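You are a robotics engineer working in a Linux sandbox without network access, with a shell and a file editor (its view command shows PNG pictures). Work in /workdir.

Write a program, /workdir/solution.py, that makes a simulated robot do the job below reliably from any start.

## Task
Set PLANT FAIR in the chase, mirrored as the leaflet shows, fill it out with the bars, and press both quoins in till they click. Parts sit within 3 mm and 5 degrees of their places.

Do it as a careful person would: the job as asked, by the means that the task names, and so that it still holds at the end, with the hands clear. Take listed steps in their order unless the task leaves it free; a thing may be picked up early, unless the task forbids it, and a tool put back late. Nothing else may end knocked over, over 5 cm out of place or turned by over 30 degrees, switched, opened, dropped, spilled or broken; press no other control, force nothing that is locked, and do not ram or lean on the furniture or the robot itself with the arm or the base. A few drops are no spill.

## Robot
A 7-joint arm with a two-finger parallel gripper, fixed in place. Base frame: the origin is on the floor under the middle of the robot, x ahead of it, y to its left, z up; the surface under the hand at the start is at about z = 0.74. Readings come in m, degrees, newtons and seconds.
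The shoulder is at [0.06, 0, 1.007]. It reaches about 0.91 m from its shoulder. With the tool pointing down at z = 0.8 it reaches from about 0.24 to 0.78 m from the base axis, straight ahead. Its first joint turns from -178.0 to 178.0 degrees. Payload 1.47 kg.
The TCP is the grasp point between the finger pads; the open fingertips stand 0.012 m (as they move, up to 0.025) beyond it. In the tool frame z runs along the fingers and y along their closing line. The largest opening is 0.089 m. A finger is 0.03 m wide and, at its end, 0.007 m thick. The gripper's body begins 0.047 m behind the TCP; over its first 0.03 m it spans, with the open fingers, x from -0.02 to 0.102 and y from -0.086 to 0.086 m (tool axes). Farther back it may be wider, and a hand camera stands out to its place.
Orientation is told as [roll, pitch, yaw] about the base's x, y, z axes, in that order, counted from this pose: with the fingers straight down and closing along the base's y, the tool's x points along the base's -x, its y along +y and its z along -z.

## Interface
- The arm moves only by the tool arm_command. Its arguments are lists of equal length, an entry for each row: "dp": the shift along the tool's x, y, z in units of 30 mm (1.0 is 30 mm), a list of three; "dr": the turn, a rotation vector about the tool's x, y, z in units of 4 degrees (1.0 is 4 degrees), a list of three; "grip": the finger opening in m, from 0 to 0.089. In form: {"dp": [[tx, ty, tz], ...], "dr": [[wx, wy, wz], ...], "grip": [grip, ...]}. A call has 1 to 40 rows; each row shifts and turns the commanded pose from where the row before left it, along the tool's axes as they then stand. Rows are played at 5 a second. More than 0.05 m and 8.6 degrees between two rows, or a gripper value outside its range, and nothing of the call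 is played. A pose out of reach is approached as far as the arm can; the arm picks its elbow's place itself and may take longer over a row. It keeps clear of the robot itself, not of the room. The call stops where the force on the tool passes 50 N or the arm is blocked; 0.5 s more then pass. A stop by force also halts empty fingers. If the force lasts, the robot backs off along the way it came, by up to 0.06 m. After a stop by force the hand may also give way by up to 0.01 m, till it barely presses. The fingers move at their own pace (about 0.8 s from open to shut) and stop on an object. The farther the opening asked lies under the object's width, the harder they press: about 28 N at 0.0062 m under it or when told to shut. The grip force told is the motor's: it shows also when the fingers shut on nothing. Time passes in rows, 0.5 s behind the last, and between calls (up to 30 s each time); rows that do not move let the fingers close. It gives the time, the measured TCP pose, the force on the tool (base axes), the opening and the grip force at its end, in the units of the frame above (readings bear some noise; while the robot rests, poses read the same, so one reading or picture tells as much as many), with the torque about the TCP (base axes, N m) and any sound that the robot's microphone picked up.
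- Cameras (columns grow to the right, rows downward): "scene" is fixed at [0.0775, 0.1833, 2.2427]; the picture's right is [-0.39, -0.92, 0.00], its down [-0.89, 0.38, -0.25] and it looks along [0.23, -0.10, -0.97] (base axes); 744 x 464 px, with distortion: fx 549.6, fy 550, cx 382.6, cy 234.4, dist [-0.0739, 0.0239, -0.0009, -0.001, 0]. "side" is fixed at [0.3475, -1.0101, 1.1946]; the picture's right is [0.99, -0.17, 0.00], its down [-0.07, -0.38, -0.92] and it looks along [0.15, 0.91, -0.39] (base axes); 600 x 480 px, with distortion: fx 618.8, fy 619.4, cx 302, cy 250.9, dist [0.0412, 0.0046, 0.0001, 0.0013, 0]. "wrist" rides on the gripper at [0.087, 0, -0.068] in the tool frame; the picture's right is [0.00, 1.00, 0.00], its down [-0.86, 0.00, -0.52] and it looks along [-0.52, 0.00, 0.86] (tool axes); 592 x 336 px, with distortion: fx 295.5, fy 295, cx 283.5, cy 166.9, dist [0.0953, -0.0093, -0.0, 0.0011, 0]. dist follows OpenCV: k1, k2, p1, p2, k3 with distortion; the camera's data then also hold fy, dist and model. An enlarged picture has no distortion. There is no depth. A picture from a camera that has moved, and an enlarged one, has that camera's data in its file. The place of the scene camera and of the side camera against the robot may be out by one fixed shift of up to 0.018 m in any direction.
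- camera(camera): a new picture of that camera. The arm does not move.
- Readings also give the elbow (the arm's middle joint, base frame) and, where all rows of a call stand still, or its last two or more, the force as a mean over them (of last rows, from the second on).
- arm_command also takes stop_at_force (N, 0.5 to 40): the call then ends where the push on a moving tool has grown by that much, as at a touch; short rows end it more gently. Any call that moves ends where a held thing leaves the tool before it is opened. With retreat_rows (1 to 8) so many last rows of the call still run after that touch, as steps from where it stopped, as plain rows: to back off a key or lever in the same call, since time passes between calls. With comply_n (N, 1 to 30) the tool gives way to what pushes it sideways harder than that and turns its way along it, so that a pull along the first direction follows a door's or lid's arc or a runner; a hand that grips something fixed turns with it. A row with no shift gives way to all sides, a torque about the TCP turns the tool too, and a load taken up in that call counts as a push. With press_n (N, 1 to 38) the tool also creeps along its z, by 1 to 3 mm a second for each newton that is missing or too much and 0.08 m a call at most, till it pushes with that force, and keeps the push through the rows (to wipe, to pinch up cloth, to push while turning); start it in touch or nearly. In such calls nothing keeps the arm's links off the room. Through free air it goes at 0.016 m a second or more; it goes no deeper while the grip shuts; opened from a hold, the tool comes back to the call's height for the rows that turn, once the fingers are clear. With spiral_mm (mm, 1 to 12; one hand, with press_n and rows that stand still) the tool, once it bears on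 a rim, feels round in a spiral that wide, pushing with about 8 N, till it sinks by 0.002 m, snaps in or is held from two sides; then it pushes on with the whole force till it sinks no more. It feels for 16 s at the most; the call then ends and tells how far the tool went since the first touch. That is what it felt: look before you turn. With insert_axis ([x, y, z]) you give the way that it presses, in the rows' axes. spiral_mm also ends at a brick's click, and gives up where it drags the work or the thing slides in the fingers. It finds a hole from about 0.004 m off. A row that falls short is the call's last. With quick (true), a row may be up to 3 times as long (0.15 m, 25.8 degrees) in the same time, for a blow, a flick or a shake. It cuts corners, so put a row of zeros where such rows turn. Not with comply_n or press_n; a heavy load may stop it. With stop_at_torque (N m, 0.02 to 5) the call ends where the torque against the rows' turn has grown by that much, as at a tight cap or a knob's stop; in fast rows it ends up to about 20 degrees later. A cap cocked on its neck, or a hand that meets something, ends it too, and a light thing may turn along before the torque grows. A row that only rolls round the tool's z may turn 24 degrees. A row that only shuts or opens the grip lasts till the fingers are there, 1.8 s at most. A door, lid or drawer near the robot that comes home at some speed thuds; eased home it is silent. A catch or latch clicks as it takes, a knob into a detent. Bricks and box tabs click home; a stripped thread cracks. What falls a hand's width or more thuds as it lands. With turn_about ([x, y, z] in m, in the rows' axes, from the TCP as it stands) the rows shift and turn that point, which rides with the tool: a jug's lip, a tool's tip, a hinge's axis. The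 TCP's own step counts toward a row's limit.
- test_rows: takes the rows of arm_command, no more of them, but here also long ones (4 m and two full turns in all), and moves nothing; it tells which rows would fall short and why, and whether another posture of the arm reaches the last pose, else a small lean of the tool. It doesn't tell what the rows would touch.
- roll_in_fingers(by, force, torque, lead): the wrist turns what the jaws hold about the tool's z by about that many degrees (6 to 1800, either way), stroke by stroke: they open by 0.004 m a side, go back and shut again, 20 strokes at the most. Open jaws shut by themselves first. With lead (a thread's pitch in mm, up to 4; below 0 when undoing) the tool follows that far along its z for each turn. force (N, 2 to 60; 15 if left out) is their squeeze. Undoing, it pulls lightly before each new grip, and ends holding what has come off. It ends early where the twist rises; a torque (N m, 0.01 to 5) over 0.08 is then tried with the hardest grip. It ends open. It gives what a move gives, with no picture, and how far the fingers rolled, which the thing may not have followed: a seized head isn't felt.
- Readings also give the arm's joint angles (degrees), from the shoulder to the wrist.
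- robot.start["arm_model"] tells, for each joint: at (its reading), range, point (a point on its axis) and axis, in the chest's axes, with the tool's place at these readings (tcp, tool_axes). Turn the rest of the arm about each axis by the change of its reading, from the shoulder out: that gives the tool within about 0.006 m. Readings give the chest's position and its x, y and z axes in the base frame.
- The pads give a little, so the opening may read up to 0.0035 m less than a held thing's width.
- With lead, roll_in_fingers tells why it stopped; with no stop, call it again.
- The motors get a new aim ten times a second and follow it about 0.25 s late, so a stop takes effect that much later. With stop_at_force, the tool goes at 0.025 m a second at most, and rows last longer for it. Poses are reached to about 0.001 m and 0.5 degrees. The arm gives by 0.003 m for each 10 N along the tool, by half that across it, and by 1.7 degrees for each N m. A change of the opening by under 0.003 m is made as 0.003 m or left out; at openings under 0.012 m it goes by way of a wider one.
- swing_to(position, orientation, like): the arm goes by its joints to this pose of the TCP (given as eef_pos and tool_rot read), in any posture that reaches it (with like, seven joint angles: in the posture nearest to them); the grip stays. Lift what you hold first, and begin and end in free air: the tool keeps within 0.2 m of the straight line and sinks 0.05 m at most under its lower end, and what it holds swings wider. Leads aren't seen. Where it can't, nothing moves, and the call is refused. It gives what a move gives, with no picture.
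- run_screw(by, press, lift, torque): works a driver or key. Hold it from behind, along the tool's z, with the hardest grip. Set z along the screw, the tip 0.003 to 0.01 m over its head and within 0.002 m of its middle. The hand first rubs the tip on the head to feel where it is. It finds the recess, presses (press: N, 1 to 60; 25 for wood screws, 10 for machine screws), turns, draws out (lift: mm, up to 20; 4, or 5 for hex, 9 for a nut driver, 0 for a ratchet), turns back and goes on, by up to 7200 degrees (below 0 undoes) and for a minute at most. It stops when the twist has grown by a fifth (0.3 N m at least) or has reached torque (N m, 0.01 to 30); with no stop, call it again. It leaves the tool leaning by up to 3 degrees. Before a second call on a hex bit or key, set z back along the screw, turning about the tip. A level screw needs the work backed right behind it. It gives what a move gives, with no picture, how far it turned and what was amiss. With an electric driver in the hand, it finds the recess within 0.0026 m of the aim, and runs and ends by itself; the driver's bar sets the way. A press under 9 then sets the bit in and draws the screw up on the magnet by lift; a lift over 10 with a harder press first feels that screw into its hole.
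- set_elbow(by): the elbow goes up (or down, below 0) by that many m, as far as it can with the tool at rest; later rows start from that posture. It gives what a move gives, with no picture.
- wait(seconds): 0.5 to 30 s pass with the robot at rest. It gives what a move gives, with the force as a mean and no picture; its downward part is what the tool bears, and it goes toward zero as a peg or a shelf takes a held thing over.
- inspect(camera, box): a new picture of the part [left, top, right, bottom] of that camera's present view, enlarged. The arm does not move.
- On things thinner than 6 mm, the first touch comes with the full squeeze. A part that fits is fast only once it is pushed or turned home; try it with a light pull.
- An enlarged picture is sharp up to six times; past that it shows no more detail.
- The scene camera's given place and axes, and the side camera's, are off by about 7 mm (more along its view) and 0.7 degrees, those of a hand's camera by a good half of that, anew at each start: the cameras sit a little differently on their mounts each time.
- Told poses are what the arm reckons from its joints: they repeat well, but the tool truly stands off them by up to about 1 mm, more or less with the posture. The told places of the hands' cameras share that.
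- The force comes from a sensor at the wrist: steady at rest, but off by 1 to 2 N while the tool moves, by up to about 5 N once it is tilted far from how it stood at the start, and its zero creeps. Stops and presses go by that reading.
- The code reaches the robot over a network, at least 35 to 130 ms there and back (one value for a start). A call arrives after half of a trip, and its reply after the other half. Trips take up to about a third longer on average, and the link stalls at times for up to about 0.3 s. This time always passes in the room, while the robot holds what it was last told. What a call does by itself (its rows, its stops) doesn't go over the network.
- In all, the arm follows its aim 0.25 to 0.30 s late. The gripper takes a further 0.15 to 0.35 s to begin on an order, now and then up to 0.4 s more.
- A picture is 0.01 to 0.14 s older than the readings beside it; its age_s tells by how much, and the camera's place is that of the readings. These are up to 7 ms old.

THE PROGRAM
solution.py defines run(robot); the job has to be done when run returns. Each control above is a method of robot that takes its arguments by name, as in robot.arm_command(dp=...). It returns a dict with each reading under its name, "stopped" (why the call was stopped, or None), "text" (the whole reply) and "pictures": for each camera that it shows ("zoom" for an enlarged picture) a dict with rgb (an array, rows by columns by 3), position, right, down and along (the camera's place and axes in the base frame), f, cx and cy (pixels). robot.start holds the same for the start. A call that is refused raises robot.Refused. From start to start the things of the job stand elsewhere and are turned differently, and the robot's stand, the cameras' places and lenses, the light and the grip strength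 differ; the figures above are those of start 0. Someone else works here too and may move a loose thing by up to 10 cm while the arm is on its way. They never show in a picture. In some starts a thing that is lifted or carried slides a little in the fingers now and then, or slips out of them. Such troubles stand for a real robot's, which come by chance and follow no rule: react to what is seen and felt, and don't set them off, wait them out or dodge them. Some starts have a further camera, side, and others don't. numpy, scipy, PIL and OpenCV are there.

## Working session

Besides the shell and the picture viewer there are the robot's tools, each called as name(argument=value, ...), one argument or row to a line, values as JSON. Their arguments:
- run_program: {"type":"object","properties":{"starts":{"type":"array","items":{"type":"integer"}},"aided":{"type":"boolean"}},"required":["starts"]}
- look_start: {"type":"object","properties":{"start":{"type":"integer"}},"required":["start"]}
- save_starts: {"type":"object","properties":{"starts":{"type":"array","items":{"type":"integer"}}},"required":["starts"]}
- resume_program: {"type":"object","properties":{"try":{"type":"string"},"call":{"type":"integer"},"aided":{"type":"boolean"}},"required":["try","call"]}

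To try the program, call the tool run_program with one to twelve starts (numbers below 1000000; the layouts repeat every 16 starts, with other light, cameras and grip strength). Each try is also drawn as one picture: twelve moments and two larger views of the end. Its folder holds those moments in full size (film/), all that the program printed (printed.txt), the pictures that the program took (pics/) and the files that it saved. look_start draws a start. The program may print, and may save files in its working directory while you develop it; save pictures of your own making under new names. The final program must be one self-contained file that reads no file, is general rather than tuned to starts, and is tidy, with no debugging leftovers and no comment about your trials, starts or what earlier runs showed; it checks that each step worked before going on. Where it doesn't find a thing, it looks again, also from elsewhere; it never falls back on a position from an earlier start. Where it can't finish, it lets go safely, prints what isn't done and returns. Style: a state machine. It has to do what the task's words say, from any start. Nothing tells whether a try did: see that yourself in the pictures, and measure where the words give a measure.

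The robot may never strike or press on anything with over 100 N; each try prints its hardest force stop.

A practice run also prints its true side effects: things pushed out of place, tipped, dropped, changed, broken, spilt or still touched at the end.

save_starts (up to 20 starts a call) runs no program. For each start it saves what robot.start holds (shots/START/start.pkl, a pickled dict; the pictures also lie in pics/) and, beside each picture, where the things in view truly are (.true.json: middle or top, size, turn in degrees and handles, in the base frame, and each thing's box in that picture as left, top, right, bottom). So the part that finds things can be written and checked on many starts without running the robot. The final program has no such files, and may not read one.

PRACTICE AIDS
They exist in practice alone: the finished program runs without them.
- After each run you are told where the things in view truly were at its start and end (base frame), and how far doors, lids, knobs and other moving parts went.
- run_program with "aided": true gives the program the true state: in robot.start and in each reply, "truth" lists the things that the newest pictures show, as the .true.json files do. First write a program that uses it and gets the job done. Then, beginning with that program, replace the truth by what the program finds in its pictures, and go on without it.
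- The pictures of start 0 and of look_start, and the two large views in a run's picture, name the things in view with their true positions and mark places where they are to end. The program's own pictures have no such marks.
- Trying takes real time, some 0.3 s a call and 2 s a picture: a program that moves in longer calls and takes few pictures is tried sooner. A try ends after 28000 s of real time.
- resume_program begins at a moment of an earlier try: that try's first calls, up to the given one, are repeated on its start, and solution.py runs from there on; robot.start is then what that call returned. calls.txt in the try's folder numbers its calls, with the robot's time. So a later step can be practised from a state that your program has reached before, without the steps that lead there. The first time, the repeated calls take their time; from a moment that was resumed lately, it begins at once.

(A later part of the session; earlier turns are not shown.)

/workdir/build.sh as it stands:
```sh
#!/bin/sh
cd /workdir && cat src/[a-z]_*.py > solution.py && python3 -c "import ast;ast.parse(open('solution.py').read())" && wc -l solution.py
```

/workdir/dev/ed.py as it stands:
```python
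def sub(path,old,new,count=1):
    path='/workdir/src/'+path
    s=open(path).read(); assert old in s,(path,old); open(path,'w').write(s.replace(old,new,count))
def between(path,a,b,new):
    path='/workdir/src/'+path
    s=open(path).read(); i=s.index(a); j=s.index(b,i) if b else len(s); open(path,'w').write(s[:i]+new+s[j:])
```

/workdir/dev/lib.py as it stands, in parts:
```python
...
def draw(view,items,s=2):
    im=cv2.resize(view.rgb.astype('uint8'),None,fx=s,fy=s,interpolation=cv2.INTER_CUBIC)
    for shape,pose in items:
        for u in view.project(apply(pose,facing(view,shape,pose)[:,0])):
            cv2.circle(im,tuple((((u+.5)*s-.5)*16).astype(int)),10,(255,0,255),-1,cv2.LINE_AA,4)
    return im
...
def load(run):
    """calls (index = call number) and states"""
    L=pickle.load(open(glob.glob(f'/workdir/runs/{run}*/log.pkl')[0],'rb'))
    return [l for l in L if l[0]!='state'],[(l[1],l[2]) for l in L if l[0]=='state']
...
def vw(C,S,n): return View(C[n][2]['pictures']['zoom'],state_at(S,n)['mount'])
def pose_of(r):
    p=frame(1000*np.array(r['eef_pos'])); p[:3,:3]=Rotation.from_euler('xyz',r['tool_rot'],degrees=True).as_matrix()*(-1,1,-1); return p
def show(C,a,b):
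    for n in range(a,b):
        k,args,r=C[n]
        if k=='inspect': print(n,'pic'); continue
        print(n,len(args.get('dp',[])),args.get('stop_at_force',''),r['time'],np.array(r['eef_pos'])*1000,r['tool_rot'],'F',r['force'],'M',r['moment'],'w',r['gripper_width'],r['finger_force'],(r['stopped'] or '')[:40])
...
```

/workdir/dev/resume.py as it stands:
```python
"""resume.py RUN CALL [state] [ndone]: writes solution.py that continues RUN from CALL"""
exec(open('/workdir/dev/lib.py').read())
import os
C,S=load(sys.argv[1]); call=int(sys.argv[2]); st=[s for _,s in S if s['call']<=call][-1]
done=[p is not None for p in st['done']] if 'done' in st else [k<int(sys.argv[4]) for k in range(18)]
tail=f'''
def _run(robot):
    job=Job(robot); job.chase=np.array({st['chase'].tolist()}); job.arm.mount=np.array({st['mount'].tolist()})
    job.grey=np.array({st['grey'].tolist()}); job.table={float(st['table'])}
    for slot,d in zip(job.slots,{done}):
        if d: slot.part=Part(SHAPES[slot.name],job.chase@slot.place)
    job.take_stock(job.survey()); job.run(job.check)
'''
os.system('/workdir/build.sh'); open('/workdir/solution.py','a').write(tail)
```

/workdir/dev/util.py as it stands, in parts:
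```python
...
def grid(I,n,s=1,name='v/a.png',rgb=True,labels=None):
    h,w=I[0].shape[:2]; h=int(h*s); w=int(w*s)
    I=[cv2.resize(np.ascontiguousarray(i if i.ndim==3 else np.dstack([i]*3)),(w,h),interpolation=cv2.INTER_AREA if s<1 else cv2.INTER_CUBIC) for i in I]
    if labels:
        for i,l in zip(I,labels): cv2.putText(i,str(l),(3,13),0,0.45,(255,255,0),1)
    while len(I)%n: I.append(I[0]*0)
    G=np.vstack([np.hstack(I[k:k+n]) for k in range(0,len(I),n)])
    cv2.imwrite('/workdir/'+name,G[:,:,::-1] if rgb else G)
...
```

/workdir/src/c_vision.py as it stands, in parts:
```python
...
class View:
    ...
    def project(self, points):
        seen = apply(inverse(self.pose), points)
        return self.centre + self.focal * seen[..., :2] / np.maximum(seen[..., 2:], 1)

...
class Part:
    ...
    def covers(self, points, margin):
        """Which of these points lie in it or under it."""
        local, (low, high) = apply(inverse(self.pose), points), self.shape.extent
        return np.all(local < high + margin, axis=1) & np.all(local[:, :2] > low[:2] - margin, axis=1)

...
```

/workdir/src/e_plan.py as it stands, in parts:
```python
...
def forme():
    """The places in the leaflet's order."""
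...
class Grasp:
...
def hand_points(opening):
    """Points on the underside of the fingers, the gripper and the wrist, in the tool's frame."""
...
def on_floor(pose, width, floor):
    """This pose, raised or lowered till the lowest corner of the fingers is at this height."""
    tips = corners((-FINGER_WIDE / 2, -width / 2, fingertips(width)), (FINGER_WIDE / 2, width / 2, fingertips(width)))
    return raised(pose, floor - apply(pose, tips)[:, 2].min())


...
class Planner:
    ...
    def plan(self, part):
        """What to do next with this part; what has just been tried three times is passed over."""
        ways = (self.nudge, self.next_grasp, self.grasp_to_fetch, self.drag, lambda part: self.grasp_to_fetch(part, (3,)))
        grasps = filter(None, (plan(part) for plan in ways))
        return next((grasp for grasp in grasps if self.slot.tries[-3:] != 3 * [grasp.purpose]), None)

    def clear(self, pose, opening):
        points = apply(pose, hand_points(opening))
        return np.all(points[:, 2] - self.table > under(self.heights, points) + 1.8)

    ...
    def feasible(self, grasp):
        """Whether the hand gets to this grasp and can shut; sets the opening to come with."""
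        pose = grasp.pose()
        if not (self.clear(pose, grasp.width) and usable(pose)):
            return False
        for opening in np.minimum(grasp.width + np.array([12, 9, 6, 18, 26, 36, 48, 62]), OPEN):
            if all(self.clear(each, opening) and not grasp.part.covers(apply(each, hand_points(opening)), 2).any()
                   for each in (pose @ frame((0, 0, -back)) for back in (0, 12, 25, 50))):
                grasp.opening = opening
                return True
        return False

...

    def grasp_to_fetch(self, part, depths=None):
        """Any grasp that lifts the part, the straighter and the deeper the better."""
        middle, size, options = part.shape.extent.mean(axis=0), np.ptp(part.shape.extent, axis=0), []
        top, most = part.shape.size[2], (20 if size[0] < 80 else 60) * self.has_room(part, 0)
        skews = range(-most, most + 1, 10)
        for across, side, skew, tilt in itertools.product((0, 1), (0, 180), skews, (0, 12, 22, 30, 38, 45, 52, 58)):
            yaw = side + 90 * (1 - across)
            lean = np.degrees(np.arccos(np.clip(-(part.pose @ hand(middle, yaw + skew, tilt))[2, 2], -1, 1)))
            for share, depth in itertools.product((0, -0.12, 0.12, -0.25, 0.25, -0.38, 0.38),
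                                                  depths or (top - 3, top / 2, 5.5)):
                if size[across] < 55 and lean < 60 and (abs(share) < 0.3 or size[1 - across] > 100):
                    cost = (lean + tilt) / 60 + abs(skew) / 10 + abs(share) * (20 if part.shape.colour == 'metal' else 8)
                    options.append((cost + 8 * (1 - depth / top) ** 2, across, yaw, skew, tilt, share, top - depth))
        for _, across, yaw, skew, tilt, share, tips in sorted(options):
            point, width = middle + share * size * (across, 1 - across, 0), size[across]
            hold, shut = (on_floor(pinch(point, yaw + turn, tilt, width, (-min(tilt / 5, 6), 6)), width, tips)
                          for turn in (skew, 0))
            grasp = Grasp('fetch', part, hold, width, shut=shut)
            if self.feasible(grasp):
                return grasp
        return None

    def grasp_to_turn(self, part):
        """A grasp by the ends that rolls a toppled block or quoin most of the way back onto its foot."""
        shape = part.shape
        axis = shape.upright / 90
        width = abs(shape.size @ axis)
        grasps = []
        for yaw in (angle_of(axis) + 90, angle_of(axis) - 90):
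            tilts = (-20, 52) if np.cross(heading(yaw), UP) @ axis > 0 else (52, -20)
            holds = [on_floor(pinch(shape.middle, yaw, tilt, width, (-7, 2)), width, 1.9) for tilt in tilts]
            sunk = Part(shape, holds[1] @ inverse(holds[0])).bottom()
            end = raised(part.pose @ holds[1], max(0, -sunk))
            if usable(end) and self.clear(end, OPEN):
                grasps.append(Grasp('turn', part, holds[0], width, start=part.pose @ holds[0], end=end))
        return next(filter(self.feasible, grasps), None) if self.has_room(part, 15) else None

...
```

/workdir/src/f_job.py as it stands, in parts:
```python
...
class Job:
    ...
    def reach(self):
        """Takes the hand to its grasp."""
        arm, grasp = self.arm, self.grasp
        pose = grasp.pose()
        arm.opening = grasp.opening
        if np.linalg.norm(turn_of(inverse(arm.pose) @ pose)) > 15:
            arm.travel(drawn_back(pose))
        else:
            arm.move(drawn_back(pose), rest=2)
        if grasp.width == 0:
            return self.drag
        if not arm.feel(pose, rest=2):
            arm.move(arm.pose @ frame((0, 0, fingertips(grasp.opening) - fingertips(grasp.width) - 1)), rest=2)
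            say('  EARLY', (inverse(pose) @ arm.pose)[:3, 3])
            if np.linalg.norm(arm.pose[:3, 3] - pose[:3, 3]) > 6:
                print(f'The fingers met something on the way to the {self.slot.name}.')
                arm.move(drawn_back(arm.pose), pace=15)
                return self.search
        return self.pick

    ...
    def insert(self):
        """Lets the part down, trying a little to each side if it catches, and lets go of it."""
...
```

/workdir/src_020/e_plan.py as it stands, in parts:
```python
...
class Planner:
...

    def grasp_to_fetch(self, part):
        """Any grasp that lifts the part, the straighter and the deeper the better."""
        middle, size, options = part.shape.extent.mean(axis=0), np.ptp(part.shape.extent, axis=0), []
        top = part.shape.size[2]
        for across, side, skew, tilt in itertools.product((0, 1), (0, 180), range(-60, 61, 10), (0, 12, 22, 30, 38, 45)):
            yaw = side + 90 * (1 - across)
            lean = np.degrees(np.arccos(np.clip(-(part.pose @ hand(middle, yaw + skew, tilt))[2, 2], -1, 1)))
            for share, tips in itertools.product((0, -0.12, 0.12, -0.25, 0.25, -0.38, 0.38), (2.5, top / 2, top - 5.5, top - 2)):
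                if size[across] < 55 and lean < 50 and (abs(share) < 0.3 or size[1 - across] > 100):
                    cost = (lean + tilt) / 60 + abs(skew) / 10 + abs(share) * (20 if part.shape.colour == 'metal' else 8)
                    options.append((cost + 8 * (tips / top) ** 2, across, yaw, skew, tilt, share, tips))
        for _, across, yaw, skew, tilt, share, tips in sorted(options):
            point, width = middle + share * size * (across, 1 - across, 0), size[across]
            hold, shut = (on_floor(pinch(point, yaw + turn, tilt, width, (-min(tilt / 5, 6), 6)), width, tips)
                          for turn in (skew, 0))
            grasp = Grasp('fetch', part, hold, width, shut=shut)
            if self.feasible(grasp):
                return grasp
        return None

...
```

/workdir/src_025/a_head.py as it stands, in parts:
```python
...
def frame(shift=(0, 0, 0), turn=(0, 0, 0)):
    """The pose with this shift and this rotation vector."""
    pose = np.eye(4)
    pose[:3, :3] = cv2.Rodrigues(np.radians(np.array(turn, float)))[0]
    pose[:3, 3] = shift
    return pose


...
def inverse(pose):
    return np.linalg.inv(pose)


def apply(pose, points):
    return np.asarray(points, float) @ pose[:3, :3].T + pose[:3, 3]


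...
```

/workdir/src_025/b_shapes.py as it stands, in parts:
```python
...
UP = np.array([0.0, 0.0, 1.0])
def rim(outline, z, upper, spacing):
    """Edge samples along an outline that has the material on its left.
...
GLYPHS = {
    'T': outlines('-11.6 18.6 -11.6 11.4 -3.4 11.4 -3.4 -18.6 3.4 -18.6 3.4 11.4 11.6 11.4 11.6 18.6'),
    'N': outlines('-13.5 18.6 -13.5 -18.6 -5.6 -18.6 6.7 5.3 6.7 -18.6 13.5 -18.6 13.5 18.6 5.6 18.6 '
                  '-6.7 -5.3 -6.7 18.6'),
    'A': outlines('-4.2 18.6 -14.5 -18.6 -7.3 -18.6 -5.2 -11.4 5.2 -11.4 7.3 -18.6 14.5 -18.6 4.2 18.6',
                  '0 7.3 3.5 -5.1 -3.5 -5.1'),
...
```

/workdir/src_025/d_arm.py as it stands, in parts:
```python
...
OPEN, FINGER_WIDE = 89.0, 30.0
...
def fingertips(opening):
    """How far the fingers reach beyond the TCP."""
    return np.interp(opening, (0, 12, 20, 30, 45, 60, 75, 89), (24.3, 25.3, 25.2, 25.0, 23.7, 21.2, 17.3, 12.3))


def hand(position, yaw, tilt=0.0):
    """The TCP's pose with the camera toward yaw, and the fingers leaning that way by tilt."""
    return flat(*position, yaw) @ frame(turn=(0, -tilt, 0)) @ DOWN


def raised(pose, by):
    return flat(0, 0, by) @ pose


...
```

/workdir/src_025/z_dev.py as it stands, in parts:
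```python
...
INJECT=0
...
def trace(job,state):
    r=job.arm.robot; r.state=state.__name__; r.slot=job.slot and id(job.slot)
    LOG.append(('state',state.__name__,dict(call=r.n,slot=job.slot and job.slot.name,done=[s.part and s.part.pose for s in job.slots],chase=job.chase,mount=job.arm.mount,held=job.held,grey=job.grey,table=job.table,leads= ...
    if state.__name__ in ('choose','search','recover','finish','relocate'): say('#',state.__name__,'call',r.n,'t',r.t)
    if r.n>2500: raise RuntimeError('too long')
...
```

View /workdir/runs/028_start33/film.png

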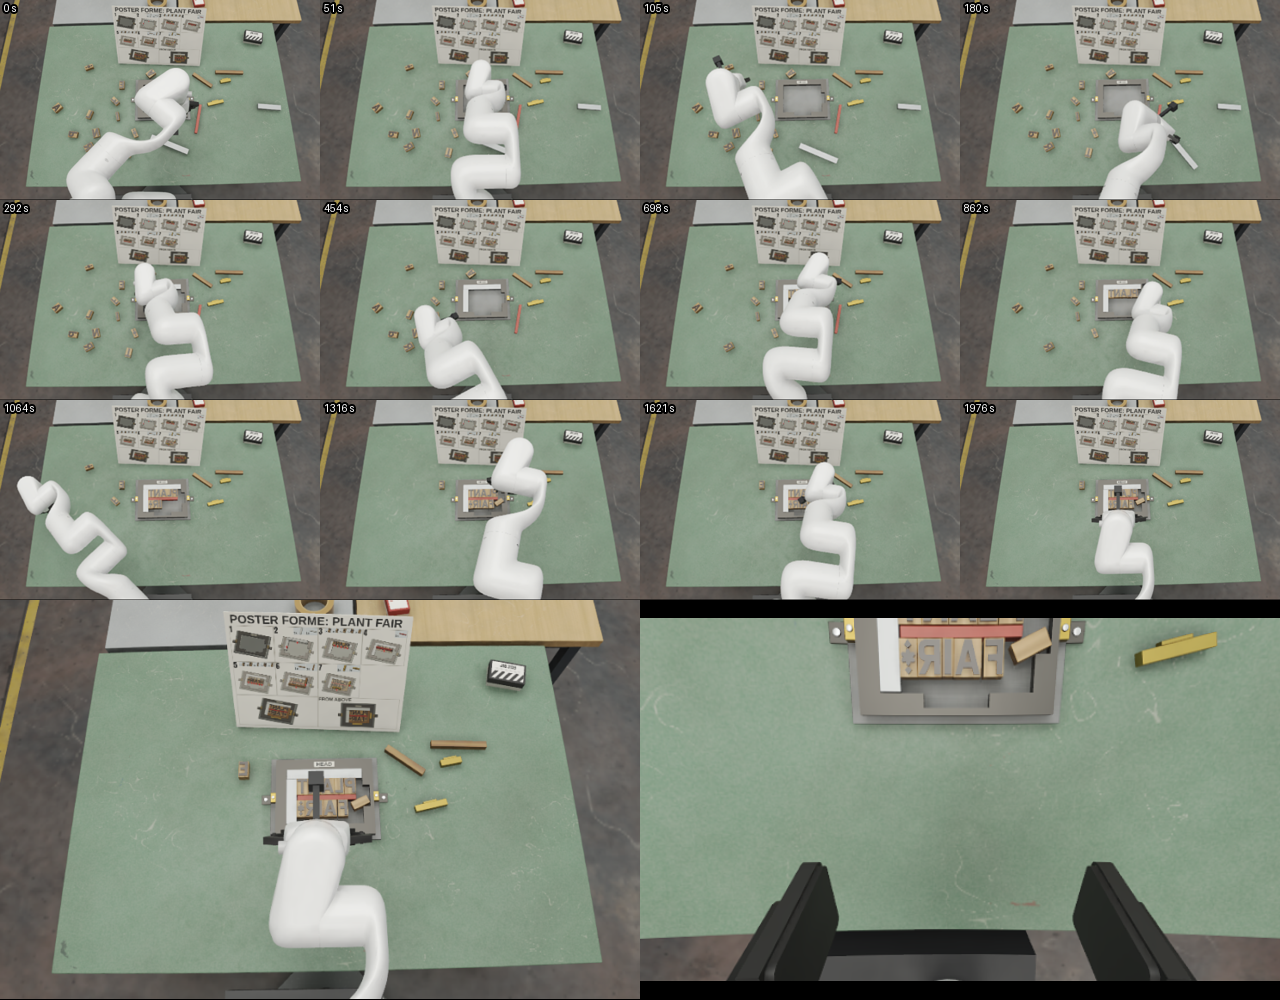

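```bash
cd /workdir && for s in 32 34 36; do echo == $s; awk '/^# choose|^# reloc|^# recover|^  resect|^cal|^stock|^  seen 0.[6-9]|^  gripped|^  down True|^  at |^  push True|^  locate |^  aside|^  held .*\] 0 \[|^  touch|^  press|heard|^  check|slipped|^  grip [1-9]/ {next} {print}' runs/028_start$s/trace.txt | sed -E 's/ (set|fetch|turn|drag|nudge) \[.*\] ([0-9.]+) ([-0-9.]+)$/:\1(\2,\3)/; s/:set\(.*/:set/; s/^  located (None|\[[^]]*\]) \[ *([-0-9]+)[.0-9]* +([-0-9]+)[.0-9]* +([-0-9]+)[.0-9]* *\] ([-0-9]+)[.0-9]* ([0-9]+).*/@\1(\2,\3,\4 y\5 l\6)/; s/  +/ /g; s/^INJECT.*/DROP/; s/@None/@/' | uniq | tr '\n' ' ' | sed 's/DROP/\nDROP/g' | cut -c1-520; echo; done
```

```text
== 32
long metal bar:set 
DROP @(12,-91,12 y71 l8) long metal bar:fetch(36.6,5.57) @(-189,-247,-8 y45 l0) long metal bar:set short metal bar:set  grip 0.0 24.6 [ 0.35 0.4 -0.39] [0.2, -0.3, 0.4] SETBACK the fingers missed the short metal bar @(-37,-322,-8 y-179 l0) short metal bar:set T:set N:set 
DROP @[-90 0 0](24,-3,0 y179 l0) N:fetch(42.6,3.0) @[-90 0 0](-40,203,-8 y-158 l0) N:turn(53.6,5.58) @[-90 0 0](-37,196,-8 y-157 l0) N:turn(53.6,5.58) @(-37,194,-8 y-157 l0) N:set A:set 
DROP @[-90 0 0](18,-44,0 y-151 l0) A:fetch(41.6,3.0) @[-90 0 0](-70,-201,-8 y-170 l0) A:turn(53.6,5.58) @[90 0 0](-69,-206,-8 y10 l0) A:turn(53.6,4.5) @(-68,-212,-8 y10 l0) A:set L:set P:fetch(39.6,6.27) @(-25,386,-8 y0 l0) P:set reglet:fetch(24.6,5.57) @(-142,-487,-8 y135 l0) reglet:set flower:set R:set 
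DROP @(-85,102,16 y-46 l0) R:set I:set 
DROP @[-90 0 0](-65,164,-8 y-154 l0) I:fetch(53.6,3.0) @[-90 0 0](-58,196,-8 y-151 l0) I:turn(53.6,5.58) @[-90 0 0](-58,194,-8 y-152 l0) I:turn(53.6,5.58) @(-58,196,-8 y-152 l0) I:set A:fetch(53.6,7.15) @(25,301,-8 y99 l0) A:set 
DROP # search call 651 t 1219.2 @[-90 0 0](-17,241,-8 y-26 l0) A:fetch(53.6,3.0) @[-90 0 0](-14,247,-8 y-26 l0) A:turn(53.6,4.5) @(-12,251,-8 y-26 l0) A:set F:set flower:fetch(32.6,6.79) @(39,271,-8 y-172 l0) flower:set 
DROP @(-3,53,23 y171 l25) flower:fetch(53.6,6.87) @(-59,197,-8 y-172 l0) flower:set long wooden bar:set 
DROP @(-53,-45,21 y80 l17) long wooden bar:fetch(25.6,3.0) @(-199,-190,-8 y56 l0) long wooden bar:set short wooden bar:set long quoin:fetch(33.0,3.0) @[-90 0 0](52,-219,-8 y161 l0) long quoin:turn(89.0,6.07) @(51,-219,-8 y161 l0) long quoin:set 
DROP @(-28,-99,16 y-148 l0) long quoin:set  down False 10.95 [-0.1 0.2 13.4] [ 0. -0.1 0.22] [0.5, -0.1, -0.7] short quoin:fetch(64.8,6.99) @[-90 0 0](9,-309,-8 y9 l0) short quoin:turn(64.8,5.68) @(8,-309,-8 y-170 l0) short quoin:set 
DROP @[-90 0 0](-6,-170,-8 y-3 l0) short quoin:fetch(64.8,3.0) @[-90 0 0](-3,-196,-8 y-7 l0) short quoin:turn(64.8,5.68) @(-3,-197,-8 y172 l0) short quoin:set # finish call 1119 t 2086.0 

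== 34
long metal bar:fetch(36.6,6.79) @(-116,-414,-8 y153 l0) long metal bar:set 
DROP @(18,-48,9 y84 l6) long metal bar:fetch(36.6,3.0) @(-189,319,-8 y130 l0) long metal bar:set short metal bar:fetch(36.6,6.91) @(-117,-415,-8 y143 l0) short metal bar:set T:set 
DROP @[90 0 0](8,157,2 y20 l38) T:fetch(53.6,17.45) @[90 0 0](-51,279,-8 y33 l0) T:turn(53.6,5.58) @(-51,279,-8 y33 l0) T:set N:set @(-66,163,-8 y25 l0) N:set  held [0.38 0.73 0.8 ] 1 [-0.1 0.25 -3.29] [ 0. 0. -0.] 41.9 A:set  grip 0.0 41.6 [ 0.06 -0.19 0.89] [-0.4, -0.5, -0.6] SETBACK the fingers missed the A @(-159,69,-8 y-154 l0) A:set L:set 
DROP @(22,-42,0 y-2 l0) L:nudge(0.0,0.0)  dragged True [0.19 1.55 0.1 ] [-1.9, -3.0, 3.9] P:set reglet:set flower:set R:set 
DROP @[-90 0 0](-32,172,-8 y48 l0) R:fetch(53.6,3.0) @[-90 0 0](-69,214,-8 y54 l0) R:turn(53.6,5.58) @(-72,216,-8 y54 l0) R:set I:set A:fetch(53.6,5.59) @(-70,488,-8 y93 l0) A:set F:set flower:set 
DROP @(-2,29,23 y-153 l0) flower:set long wooden bar:set  down False 13.36 [ 0.22 -1.53 13.5 ] [ 0. 0.2 -0.14] [-0.9, -0.7, -0.7] short wooden bar:set  down False 13.51 [ 0.52 -2.09 19.3 ] [0.1 0. 0.16] [-1.0, -0.2, -0.4]  down False 13.51 [-0.88 -0.55 18.3 ] [ 0. -0. -0.04] [-0.7, -0.7, -0.8]  down False 13.51 [ 1.28 -0.85 19.6 ] [ 0. -0.1 0.06] [-0.8, -0.4, -1.0] long quoin:fetch(33.0,3.0) @[-90 0 0](40,-199,-8 y-167 l0) long quoin:turn(89.0,7.59) @(41,-201,-8 y-167 l0) long quoin:set short quoin:fetch(64.8,5.63)
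DROP @(-24,-188,-8 y149 l0) short quoin:set # finish call 835 t 1593.2 

== 36
long metal bar:set 
DROP @(13,-147,9 y76 l11) long metal bar:fetch(36.6,10.97) @(-97,-391,-8 y50 l0) long metal bar:set short metal bar:set @(35,-237,-8 y95 l0) short metal bar:set 
DROP @(-6,-199,-8 y112 l0) short metal bar:set T:set 
DROP @(-145,46,-8 y-127 l0) T:set  grip 0.0 41.6 [ 0.57 -0.93 0.39] [0.3, -0.4, 0.0] SETBACK the fingers missed the T @(-179,-15,-8 y-126 l0) T:set N:set A:set L:set P:fetch(53.6,7.29) @(-116,486,-8 y-26 l0) P:set reglet:fetch(24.6,5.57) @(-48,-393,-8 y122 l0) reglet:set @(-46,-393,-8 y122 l0) reglet:set @(-46,-393,-8 y122 l0) reglet:set 
DROP @[-90 0 0](-29,-68,11 y-75 l15) reglet:fetch(25.8,3.0) @[-90 0 0](7,-271,-8 y86 l0) reglet:turn(28.8,3.0) @(-87,-102,16 y89 l0) reglet:set flower:fetch(32.6,3.0) @(20,262,-8 y-165 l0) flower:set 
DROP @(-32,54,0 y-179 l0) flower:nudge(0.0,0.0)  dragged True [0.17 0.04 0.2 ] [-0.8, -1.1, 4.1] R:set I:set 
DROP @(-27,174,-8 y152 l0) I:fetch(25.6,3.0) @(-60,196,-8 y155 l0) I:set A:set 
DROP @(-26,32,23 y6 l0) A:set F:fetch(35.6,6.79) @(39,270,-8 y-2 l0) F:set flower:fetch(32.6,6.79) @(24,301,-8 y56 l0) flower:set 
DROP @(-15,2,23 y-171 l0) flower:set long wooden bar:set @(-176,-184,-8 y97 l0) long wooden bar:set 
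DROP @(-149,-106,-8 y92 l0) long wooden bar:set  down False 12.94 [ 0.3 -1.45 13.4 ] [ 0. 0. -0.04] [0.1, -0.2, -0.1] short wooden bar:set 
DROP @(-27,-181,-8 y-165 l0) short wooden bar:set long quoin:fetch(33.0,7.13) @[-90 0 0](41,-250,-8 y165 l0) long quoin:turn(89.0,7.59) @(41,-253,-8 y165 l0) long quoin:set 
DROP @[-90 0 0](-28,-188,-8 y164 l0) long quoin:turn(89.0,7.59) @[-90 0 0](-30,-195,-8 y165 l0) long quoin:turn(89.0,7.59) @(-31,-197,-8 y165 l0) long quoin:set @[-90 0 0](-37,-170,-8 y-14 l0) long quoin:turn(89.0,6.07) @(-36,-171,-8 y165 l0) long quoin:set short quoin:fetch(64.8,3.0) @[-90 0 0](52,-219,-8 y159 l0) short quoin:turn(64.8,5.68) @(52,-219,-8 y159 l0) short quoin:set # finish call 1061 t 1879.2 
```

```bash
cd /workdir && cat > /tmp/e5.py <<'EOF'
import sys; sys.path.insert(0,'/workdir/dev')
from ed import *
sub('e_plan.py','''        ways = (self.nudge, self.next_grasp, self.grasp_to_fetch, self.drag, lambda part: self.grasp_to_fetch(part, (3,)))
''','''        ways = (self.nudge, self.next_grasp, self.grasp_to_fetch, self.grasp_by_top, self.drag)
''')
between('e_plan.py','''        for opening in np.minimum(grasp.width''','''                grasp.opening = opening''','''        for opening in np.minimum(grasp.width + np.array([12, 9, 6, 18, 26, 36, 48, 62]), OPEN):
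            if all(self.clear(each, opening) and not grasp.part.covers(apply(each, hand_points(opening)), 2).any()
                   for each in (pose @ frame((0, 0, -back)) for back in (0, 12, 25, 50))) and all(
                    self.clear(pose, between) for between in np.arange(grasp.width, opening, 10)):
''')
sub('e_plan.py','def grasp_to_fetch(self, part, depths=None):','def grasp_to_fetch(self, part):')
sub('e_plan.py','''            for share, depth in itertools.product((0, -0.12, 0.12, -0.25, 0.25, -0.38, 0.38),
                                                  depths or (top - 3, top / 2, 5.5)):''','''            for share, depth in itertools.product((0, -0.12, 0.12, -0.25, 0.25, -0.38, 0.38), (top - 3, top / 2, 5.5)):''')
sub('e_plan.py','''    def grasp_to_turn(''','''    def grasp_by_top(self, part):
        """A grasp by the little that stands out of a tight place: the fingers go down till they touch its rim."""
        size = part.shape.size
        for share, across, side in itertools.product((0, -0.12, 0.12, -0.25, 0.25), (0, 1), (0, 180)):
            point = part.shape.middle + share * size * (across, 1 - across, 0)
            hold = on_floor(hand(point, side + 90 * (1 - across)), size[across], size[2] - 1.2)
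            grasp = Grasp('fetch', part, hold, size[across])
            if size[across] < 55 and self.feasible(grasp):
                return replace(grasp, hold=raised(hold, -5))
        return None

    def grasp_to_turn(''')
sub('f_job.py','fingertips(grasp.opening) - fingertips(grasp.width) - 1)), rest=2)','fingertips(grasp.opening) - fingertips(grasp.width))), rest=2)')
EOF
python3 /tmp/e5.py; python3 dev/resume.py 028_start33 677
```

```text
1706 solution.py
```

resume_program(
  try="028_start33",
  call=677,
  aided=true,
)

```text
start 33: the program ran to its end; ended at 1991 s after 352 calls; force stops 0; side effects: none; picture: runs/029_start33/film.png
truly, at the start (base frame, m): long metal bar middle [0.382, -0.039, 0.749], turned 67.0 degrees; short metal bar middle [0.552, -0.53, 0.749], turned 84.0 degrees; red reglet middle [0.501, -0.178, 0.749], turned -12.0 degrees; short wooden bar middle [0.701, -0.213, 0.749], turned -128.0 degrees; long wooden bar middle [0.742, -0.353, 0.749], turned -92.0 degrees; wood type t block middle [0.347, 0.147, 0.752], turned 77.0 degrees; wood type n block middle [0.441, 0.303, 0.752], turned -77.0 degrees; wood type a block middle [0.74, 0.046, 0.752], turned 39.0 degrees; wood type l block middle [0.531, 0.34, 0.752], turned -109.0 degrees; wood type p block middle [0.435, 0.411, 0.752], turned -8.0 degrees; flower ornament middle [0.783, 0.363, 0.752], turned -158.0 degrees; wood type r block middle [0.376, 0.332, 0.752], turned -150.0 degrees; wood type i block middle [0.52, 0.204, 0.752], turned -80.0 degrees; wood type a block middle [0.568, 0.503, 0.752], turned -136.0 degrees; wood type f block middle [0.597, 0.22, 0.752], turned 134.0 degrees; flower ornament middle [0.438, 0.121, 0.752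], turned -67.0 degrees
truly, at the end (base frame, m): long metal bar middle [0.663, -0.01, 0.757], turned 90.0 degrees; short metal bar middle [0.593, 0.07, 0.757], turned 180.0 degrees; red reglet middle [0.602, -0.013, 0.757], turned 90.0 degrees; short wooden bar middle [0.592, -0.093, 0.757], turned 180.0 degrees; long wooden bar middle [0.544, -0.013, 0.757], turned -90.0 degrees; wood type t block middle [0.629, 0.044, 0.76], turned -90.0 degrees; wood type n block middle [0.629, 0.015, 0.76], turned -90.0 degrees; wood type a block middle [0.629, -0.017, 0.76], turned -90.0 degrees; wood type l block middle [0.629, -0.045, 0.76], turned -90.0 degrees; wood type p block middle [0.629, -0.07, 0.76], turned -90.0 degrees; flower ornament middle [0.574, -0.074, 0.76], turned 90.0 degrees; wood type r block middle [0.574, 0.022, 0.76], turned -90.0 degrees; wood type i block middle [0.574, 0.001, 0.76], turned -90.0 degrees; wood type a block middle [0.574, -0.023, 0.76], turned -90.0 degrees; wood type f block middle [0.574, -0.051, 0.76], turned -90.0 degrees; flower ornament middle [0.574, 0.047, 0.76], turned -90.0 degrees
The forme is set and both quoins have clicked.
```

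```bash
cd /workdir && grep -v "^# \|^  locate " runs/029_start33/trace.txt | head -40 | cut -c1-140
```

```text
stock 9 Ellss [(array([206.5, 521. ]), array([67.18, 64.35])), (array([ 206.25, -517.75]), array([62.23, 58.69])), (array([ 249., -131.]), a
  located [-90   0   0] [-23.47 -79.58   0.  ] 123.28 0.0
flower fetch [530.6   -9.76 788.39 133.04   0.     0.  ] 29.6 13.8
  EARLY [ 0.13  1.14 -2.71]
  grip 20.9 20.6 [ 0.16  1.27 -3.11] [0.1, 0.5, 0.8]
  aside [420.   -21.   780.29 132.82   0.     0.  ] [ 452.36 -150.79  744.31] [ -0.03   0.16 111.9 ]
  located [-90   0   0] [-154.02 -141.63   -8.1 ] 113.86 0.0
flower turn [430.66 -19.82 770.88  43.68 -14.46 -13.81] 53.6 5.58
  grip 42.5 41.6 [-0.35 -0.44 -0.43] [-0.1, 0.3, -0.2]
  located [-90   0   0] [-156.59 -141.28   -8.1 ] 112.49 0.0
flower turn [428.36 -19.93 770.88  42.42 -14.77 -13.49] 53.6 5.58
  grip 42.5 41.6 [-0.22  0.68 -0.05] [0.0, 0.4, -0.2]
  located None [-157.91 -142.24   -8.1 ] 112.75 0.0
flower set [412.75 -22.02 777.29  44.77   0.     0.  ] 53.6 12.0
  grip 42.1 41.6 [ 0.34  0.1  -0.01] [-0.1, 0.4, 0.1]
  gripped 0.94 [-0.13  1.39  0.  ]
  held [0.86 0.85 0.85] 0 [-0.13  0.14  0.57] [-0.  0.  0.] 42.1
  down True 6.05 [-1.04 -0.89  6.24] [0.3  0.   0.11] [-0.1, 0.6, -0.2]
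  at [0.49 0.81 6.04] [0.3  0.1  0.11] [-2.1, 0.1, -0.5] False
  check L 0.78 0.88 0.92 [0.93 1.05] -0.08
long wooden bar fetch [766.   -26.93 773.43 -65.17  15.96 -34.49] 25.6 6.88
  seen 0.88 [ 1.01 -0.47  0.  ] -0.25
long wooden bar fetch [766.03 -26.85 773.43 -65.5   15.76 -34.58] 28.6 6.88
  grip 16.9 16.6 [ 0.09 -0.26  0.74] [-0.2, 0.4, -0.6]
  aside [637.01 -41.42 773.43 -65.46  15.78 -34.57] [ 536.38 -427.91  741.69] [-0.34 -0.11 73.05]
  located None [ -69.9  -418.01   -8.1 ] 72.91 0.0
long wooden bar set [640.21 -41.99 776.04 -65.1    0.     0.  ] 28.6 9.5
  grip 16.9 16.6 [ 0.26  0.41 -0.16] [-0.2, 0.4, -0.1]
  gripped 0.97 [0.45 0.19 0.  ]
  held [0.78 0.77 0.77] 0 [ 0.21 -0.33 -0.11] [ 0.  0. -0.] 16.9
  down False 13.39 [ 0.12 -1.49 18.4 ] [0.1  0.   0.01] [-0.2, 0.6, -0.1]
  down False 13.39 [ 0.31 -2.29 18.2 ] [-0.2  -0.    0.11] [-0.1, 0.5, -0.1]
  down False 13.39 [ 0.81 -0.33 18.6 ] [-0.2  -0.1   0.01] [-0.3, 0.5, 0.0]
  down False 13.39 [ 0.06 -0.19 13.5 ] [0.2  0.   0.01] [-0.3, 0.4, 0.3]
  at [ 0.06  0.01 13.6 ] [0.2  0.   0.01] [-0.3, -1.9, 0.2] False
short wooden bar set [676.73 -18.43 776.04  70.37   0.     0.  ] 28.6 9.5
  seen 0.88 [-0.02  0.34  0.  ] -0.29
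short wooden bar set [676.4  -18.42 776.04  70.07   0.     0.  ] 28.6 9.5
  grip 16.9 16.6 [ 0.1  -0.4   0.44] [-0.2, 0.6, 0.0]
  gripped 0.98 [0.44 0.01 0.  ]
```

```bash
cd /workdir && cat > /tmp/q.py <<'EOF'
exec(open('/workdir/dev/lib.py').read())
for run,slot in (('029_start33','long wooden bar'),('028_start34','short wooden bar'),('026_start38','R')):
    C,S=load(run); print(run)
    k=[k for k,(n,s) in enumerate(S) if n=='insert' and s['slot']==slot][0]; st=S[k][1]; pl=[s for s in forme() if s.name==slot][0].place
    for n in range(st['call']+1,S[k+1][1]['call']-1):
        _,a,r=C[n]; at=inverse(st['chase'])@pose_of(r)@st['held']
        print(len(a['dp']),a.get('stop_at_force','-'),(at-pl)[:3,3],r['force'],r['moment'],(r['stopped'] or '')[:18])
EOF
python3 /tmp/q.py
```

```text
029_start33
3 - [-1.78 -1.49 25.4 ] [-0.2, 0.5, -0.2] [-0.08, -0.04, 0.0] 
5 3 [-2.48 -1.49 18.8 ] [-0.1, 0.4, -0.4] [-0.06, -0.02, -0.01] 
5 5 [ 0.12 -1.39 18.8 ] [-0.2, 0.4, -0.1] [-0.06, -0.01, 0.0] 
8 2.5 [ 0.12 -1.49 18.4 ] [-0.2, 0.6, -0.1] [-0.09, 0.0, 0.0] stopped in row 3: 
3 - [-2.49 -1.29 26.3 ] [-0.1, 0.5, -0.4] [-0.08, -0.02, 0.0] 
6 3 [-1.99 -2.49 18.4 ] [0.0, 0.5, -0.4] [-0.07, -0.02, 0.0] 
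5 5 [ 0.31 -2.29 18.5 ] [0.0, 0.5, -0.3] [-0.09, 0.0, 0.0] 
8 2.5 [ 0.31 -2.29 18.2 ] [-0.1, 0.5, -0.1] [-0.08, 0.0, 0.0] stopped in row 3: 
3 - [-1.1  -0.33 26.4 ] [-0.1, 0.5, -0.4] [-0.08, -0.02, -0.01] 
6 3 [-1.4  -0.39 18.9 ] [0.1, 0.3, -0.4] [-0.05, 0.0, 0.0] 
5 5 [ 0.91 -0.33 18.7 ] [-0.5, 0.7, -0.1] [-0.07, -0.01, 0.01] 
8 2.5 [ 0.81 -0.33 18.6 ] [-0.3, 0.5, 0.0] [-0.06, -0.02, 0.01] stopped in row 2: 
3 - [-2.74 -0.19 26.2 ] [0.2, 0.6, -0.5] [-0.1, 0.02, 0.0] 
6 3 [-2.84 -0.29 18.7 ] [0.1, 0.4, -0.3] [-0.05, 0.01, 0.0] 
5 5 [-0.04 -0.29 18.6 ] [-0.2, 0.6, -0.2] [-0.1, -0.04, 0.0] 
8 2.5 [ 0.06 -0.19 13.5 ] [-0.3, 0.4, 0.3] [-0.06, -0.03, 0.01] stopped in row 8: 
3 5 [ 0.06  0.01 13.6 ] [-0.3, -1.9, 0.2] [-0.1, -0.01, 0.03] 
028_start34
3 - [-0.34 -2.19 25.4 ] [-1.3, -0.5, -1.3] [0.07, -0.22, 0.04] 
5 3 [ 0.32 -2.29 19.3 ] [-1.4, -0.2, -0.3] [0.03, -0.23, 0.04] stopped in row 5: 
9 2.5 [ 0.52 -2.09 19.3 ] [-1.0, -0.2, -0.4] [0.06, -0.2, 0.06] stopped in row 4: 
3 - [-0.64 -3.29 25.8 ] [-1.1, -0.4, -1.3] [0.05, -0.19, 0.04] 
5 3 [-0.08 -3.35 19.2 ] [-0.9, -0.6, 0.0] [0.08, -0.25, 0.04] 
5 5 [-0.79 -0.55 18.2 ] [-0.6, 0.1, -0.2] [0.16, -0.15, 0.04] 
7 2.5 [-0.88 -0.55 18.3 ] [-0.7, -0.7, -0.8] [0.11, -0.15, 0.03] stopped in row 4: 
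3 - [ 0.42 -2.05 25.6 ] [-1.1, -0.6, -1.4] [0.08, -0.18, 0.04] 
5 3 [ 1.22 -1.11 19.6 ] [-1.4, -0.5, -1.0] [0.07, -0.15, 0.05] stopped in row 5: 
9 2.5 [ 1.28 -0.85 19.6 ] [-0.8, -0.4, -1.0] [0.08, -0.1, 0.05] stopped in row 3: 
3 - [-0.42 -1.55 25.8 ] [-0.5, -0.9, -1.0] [0.13, -0.1, 0.05] 
5 3 [ 0.02 -1.61 19.2 ] [-1.6, -0.4, 1.3] [0.06, -0.21, 0.04] 
5 5 [-0.76  0.39 17.8 ] [0.8, -1.1, -1.3] [0.06, -0.27, 0.06] 
7 2.5 [-0.73  0.75 13.8 ] [-0.9, -0.4, -1.2] [0.05, -0.19, 0.03] 
026_start38
3 - [-0.88 -1.25 25.6 ] [-0.2, 0.2, -0.1] [-0.03, -0.04, 0.0] 
10 2.5 [-0.41 -1.25 17.9 ] [-0.4, 0.2, 0.0] [-0.03, -0.07, 0.01] stopped in row 5: 
3 - [-2.38 -2.02 26.6 ] [-0.2, 0.2, -0.1] [-0.04, -0.04, 0.0] 
10 2.5 [-2.38 -1.92  6.3 ] [-0.2, 0.1, -0.1] [-0.02, -0.04, 0.01] 
7 5 [0.62 0.57 6.3 ] [-0.6, 0.1, -0.3] [-0.05, -0.08, 0.0] 
```

```bash
cd /workdir && cat > dev/t36.py <<'EOF'
exec(open('/workdir/dev/lib.py').read())
def tr(C,n,pp):
    best=None
    for t in C[n][2].get('truth',[]):
        m=t.get('middle')
        if m and np.hypot(m[0]*1000-pp[0,3],m[1]*1000-pp[1,3])<25: best=t
    return best and {k:best[k] for k in best if k in('tilt','turn','middle','foot_top_z','turned')}
for run in sys.argv[1:]:
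    C,S=load(run)
    for k,(name,st) in enumerate(S):
        if name=='turn_over' and st['grasp'][1] in GLYPHS:
            pp=st['grasp'][3]; a=max(n for n in range(st['call']) if C[n][0]=='inspect'); b=min(n for n in range(S[k+1][1]['call'],len(C)) if C[n][0]=='inspect')
            e=C[S[k+1][1]['call']-2][2]; g=st['grasp'][4]
            print(run[-7:],st['grasp'][1],st['call'],'tilt0 %.0f'%np.degrees(np.arccos(-g[2,2])),list(tr(C,a,pp).values()),'->',list((tr(C,b,pp) or tr(C,b+2,pp)).values()),(e['stopped'] or '')[:17])
EOF
python3 dev/t36.py 029_start33 028_start32 028_start34 026_start37
```

```text
Traceback (most recent call last):
  File "/workdir/dev/t36.py", line 14, in <module>
    print(run[-7:],st['grasp'][1],st['call'],'tilt0 %.0f'%np.degrees(np.arccos(-g[2,2])),list(tr(C,a,pp).values()),'->',list((tr(C,b,pp) or tr(C,b+2,pp)).values()),(e['stopped'] or '')[:17])
                                                                                              ^^^^^^^^^^^^^^^^^
AttributeError: 'NoneType' object has no attribute 'values'
```

```bash
cd /workdir && cat > /tmp/q.py <<'EOF'
exec(open('/workdir/dev/lib.py').read())
C,S=load('029_start33')
ks=[k for k,(n,s) in enumerate(S) if n=='turn_over'][:2]
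ims=[]
for k in ks:
    st=S[k][1]; show(C,st['call']-1,S[k+1][1]['call']+1)
    pp=st['grasp'][3]
    for n in (max(n for n in range(st['call']) if C[n][0]=='inspect'),min(n for n in range(S[k+1][1]['call'],len(C)) if C[n][0]=='inspect')):
        v=vw(C,S,n); c=(v.project(pp[:3,3]+10*UP)*4).astype(int); ims.append(draw(v,[],4)[c[1]-150:c[1]+150,c[0]-150:c[0]+150])
        print(n,[t for t in C[n][2].get('truth',[]) if 'flower' in str(t)][-1:])
grid(ims,4)
EOF
python3 /tmp/q.py | cut -c1-230
```

```text
70 11 4.0 1437.1 [ 464.7 -145.8  771.1] [0.2, -20.3, -156.5] F [-0.3, 0.4, -0.2] M [-0.07, -0.02, 0.03] w 0.0536 0.0 
71 5  1439.4 [ 464.8 -145.7  771.4] [0.2, -20.3, -156.5] F [-0.1, 0.3, -0.2] M [-0.07, 0.0, 0.03] w 0.0425 28.2 
72 17  1443.5 [ 439.8 -157.1  783.5] [0.0, 52.0, -156.3] F [0.0, 0.0, -0.4] M [0.04, -0.02, -0.04] w 0.0425 27.9 
73 7 2 1445.6 [ 440.9 -156.1  773.9] [0.0, 52.0, -156.1] F [0.0, 0.1, -0.5] M [0.03, -0.03, -0.04] w 0.0425 27.4 
74 5  1447.9 [ 440.6 -156.4  773.8] [0.0, 52.0, -156.2] F [0.0, 0.2, -0.3] M [0.02, -0.04, -0.06] w 0.054 0.0 
75 4  1449.4 [ 407.5 -170.6  802.3] [0.1, 52.0, -156.1] F [0.1, 0.1, -0.3] M [0.05, -0.03, -0.03] w 0.054 0.1 
66 [{'name': 'flower ornament', 'centre': [0.573, 0.047, 0.76], 'size': [0.021, 0.042, 0.023], 'yaw': -90.0, 'tilt': 0, 'foot_top_z': [0.748, 0.771]}]
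79 [{'name': 'flower ornament', 'centre': [0.573, 0.047, 0.76], 'size': [0.021, 0.042, 0.023], 'yaw': -90.0, 'tilt': 0, 'foot_top_z': [0.748, 0.771]}]
85 11 4.0 1480.1 [ 462.7 -146.7  770.8] [0.0, -20.1, -157.3] F [-0.2, 0.4, -0.2] M [-0.07, -0.02, 0.04] w 0.054 0.0 
86 5  1482.4 [ 462.8 -146.7  771. ] [0.0, -20.1, -157.3] F [0.0, 0.4, -0.2] M [-0.09, 0.01, 0.04] w 0.0425 27.4 
87 17  1486.5 [ 437.4 -156.4  783. ] [0.1, 51.8, -157.4] F [0.1, 0.2, -0.4] M [0.02, -0.02, -0.06] w 0.0425 27.8 
88 7 2 1488.5 [ 438.1 -156.1  773.2] [0.3, 52.2, -157.2] F [0.1, 0.2, -0.4] M [0.03, -0.02, -0.05] w 0.0425 27.8 
89 5  1490.7 [ 438.1 -156.1  773.2] [0.3, 52.2, -157.2] F [0.1, 0.1, -0.2] M [0.04, -0.01, -0.04] w 0.054 0.2 
90 4  1492.2 [ 404.4 -169.4  800.7] [0.4, 52.2, -157.2] F [0.3, 0.2, -0.2] M [0.02, 0.01, -0.05] w 0.054 0.1 
81 [{'name': 'flower ornament', 'centre': [0.573, 0.047, 0.76], 'size': [0.021, 0.042, 0.023], 'yaw': -90.0, 'tilt': 0, 'foot_top_z': [0.748, 0.771]}]
94 [{'name': 'flower ornament', 'centre': [0.573, 0.047, 0.76], 'size': [0.021, 0.042, 0.023], 'yaw': -90.0, 'tilt': 0, 'foot_top_z': [0.748, 0.771]}]
```

View /workdir/v/a.png

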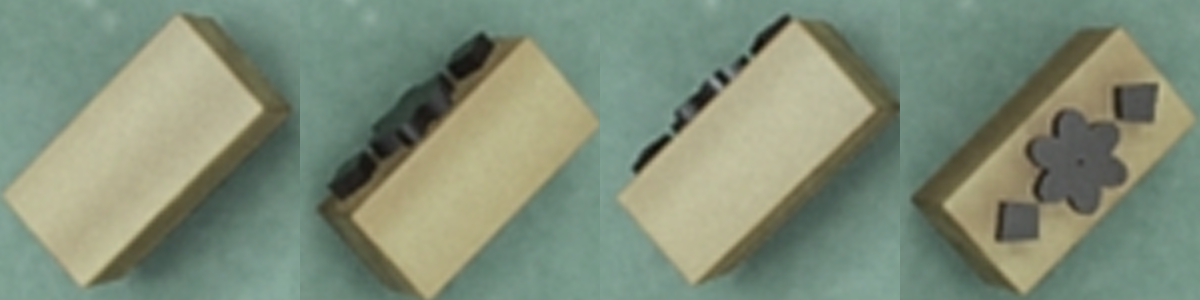

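```bash
cd /workdir && ./build.sh && rm -rf src_029 && cp -r src src_029; cat > dev/story.sh <<'EOF'
#!/bin/sh
# story.sh RUNDIR: one line per unusual episode
awk '/^# choose|^# reloc|^# recover|^  resect|^cal|^stock|^  seen 0.[6-9]|^  gripped|^  down True|^  at |^  push True|^  locate |^  aside|^  held .*\] 0 \[|^  touch|^  press|heard|^  check|^  grip [1-9]/ {next} {print}' runs/$1/trace.txt | sed -E 's/ (set|fetch|turn|drag|nudge) \[.*\] ([0-9.]+) ([-0-9.]+)$/:\1/; s/^  located (None|\[[^]]*\]) \[ *([-0-9]+)[.0-9]* +([-0-9]+)[.0-9]* +([-0-9]+)[.0-9]* *\] ([-0-9]+)[.0-9]* ([0-9]+).*/@\1(\2,\3,\4 l\6)/; s/  +/ /g; s/^INJECT.*//; s/.*slipped.*/DROP/; s/@None/@/; s/@\[[^]]*\]/@T/; s/^ down False ([0-9]+)[.0-9]* \[([^]]*)\].*/catch(\2)/; s/^ held .*\] ([12]) \[([^]]*)\].*/slid\1(\2)/; s/^ dragged (True|False).*/\1/; s/long /L/; s/short /S/; s/ bar//' | uniq | tr '\n' ' ' | sed -E 's/[A-Za-z]+:fetch @\([-0-9]+,[-0-9]+,-8 l0\) //g; s/[A-Za-z]+:fetch @T\([-0-9]+,[-0-9]+,-8 l0\) //g; s/[A-Za-z]+:turn @\([-0-9]+,[-0-9]+,-8 l0\) //g; s/([A-Za-z]+):set/\1/g'; echo
EOF
chmod +x dev/story.sh; dev/story.sh 026_start37
```

```text
1706 solution.py
Lmetal Smetal T N DROP @T(2,-10,0 l0) N:turn @T(-38,194,-8 l0) N slid1(-0.37 0.1 -3.82) A L P reglet flower R I A slid1(-0.26 0.44 -4.05) F flower slid1( 0.08 -0.38 -3.03) Lwooden Swooden Lquoin Squoin slid1(-0.07 -0.09 -2.17) # finish call 670 t 1255.3 
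```

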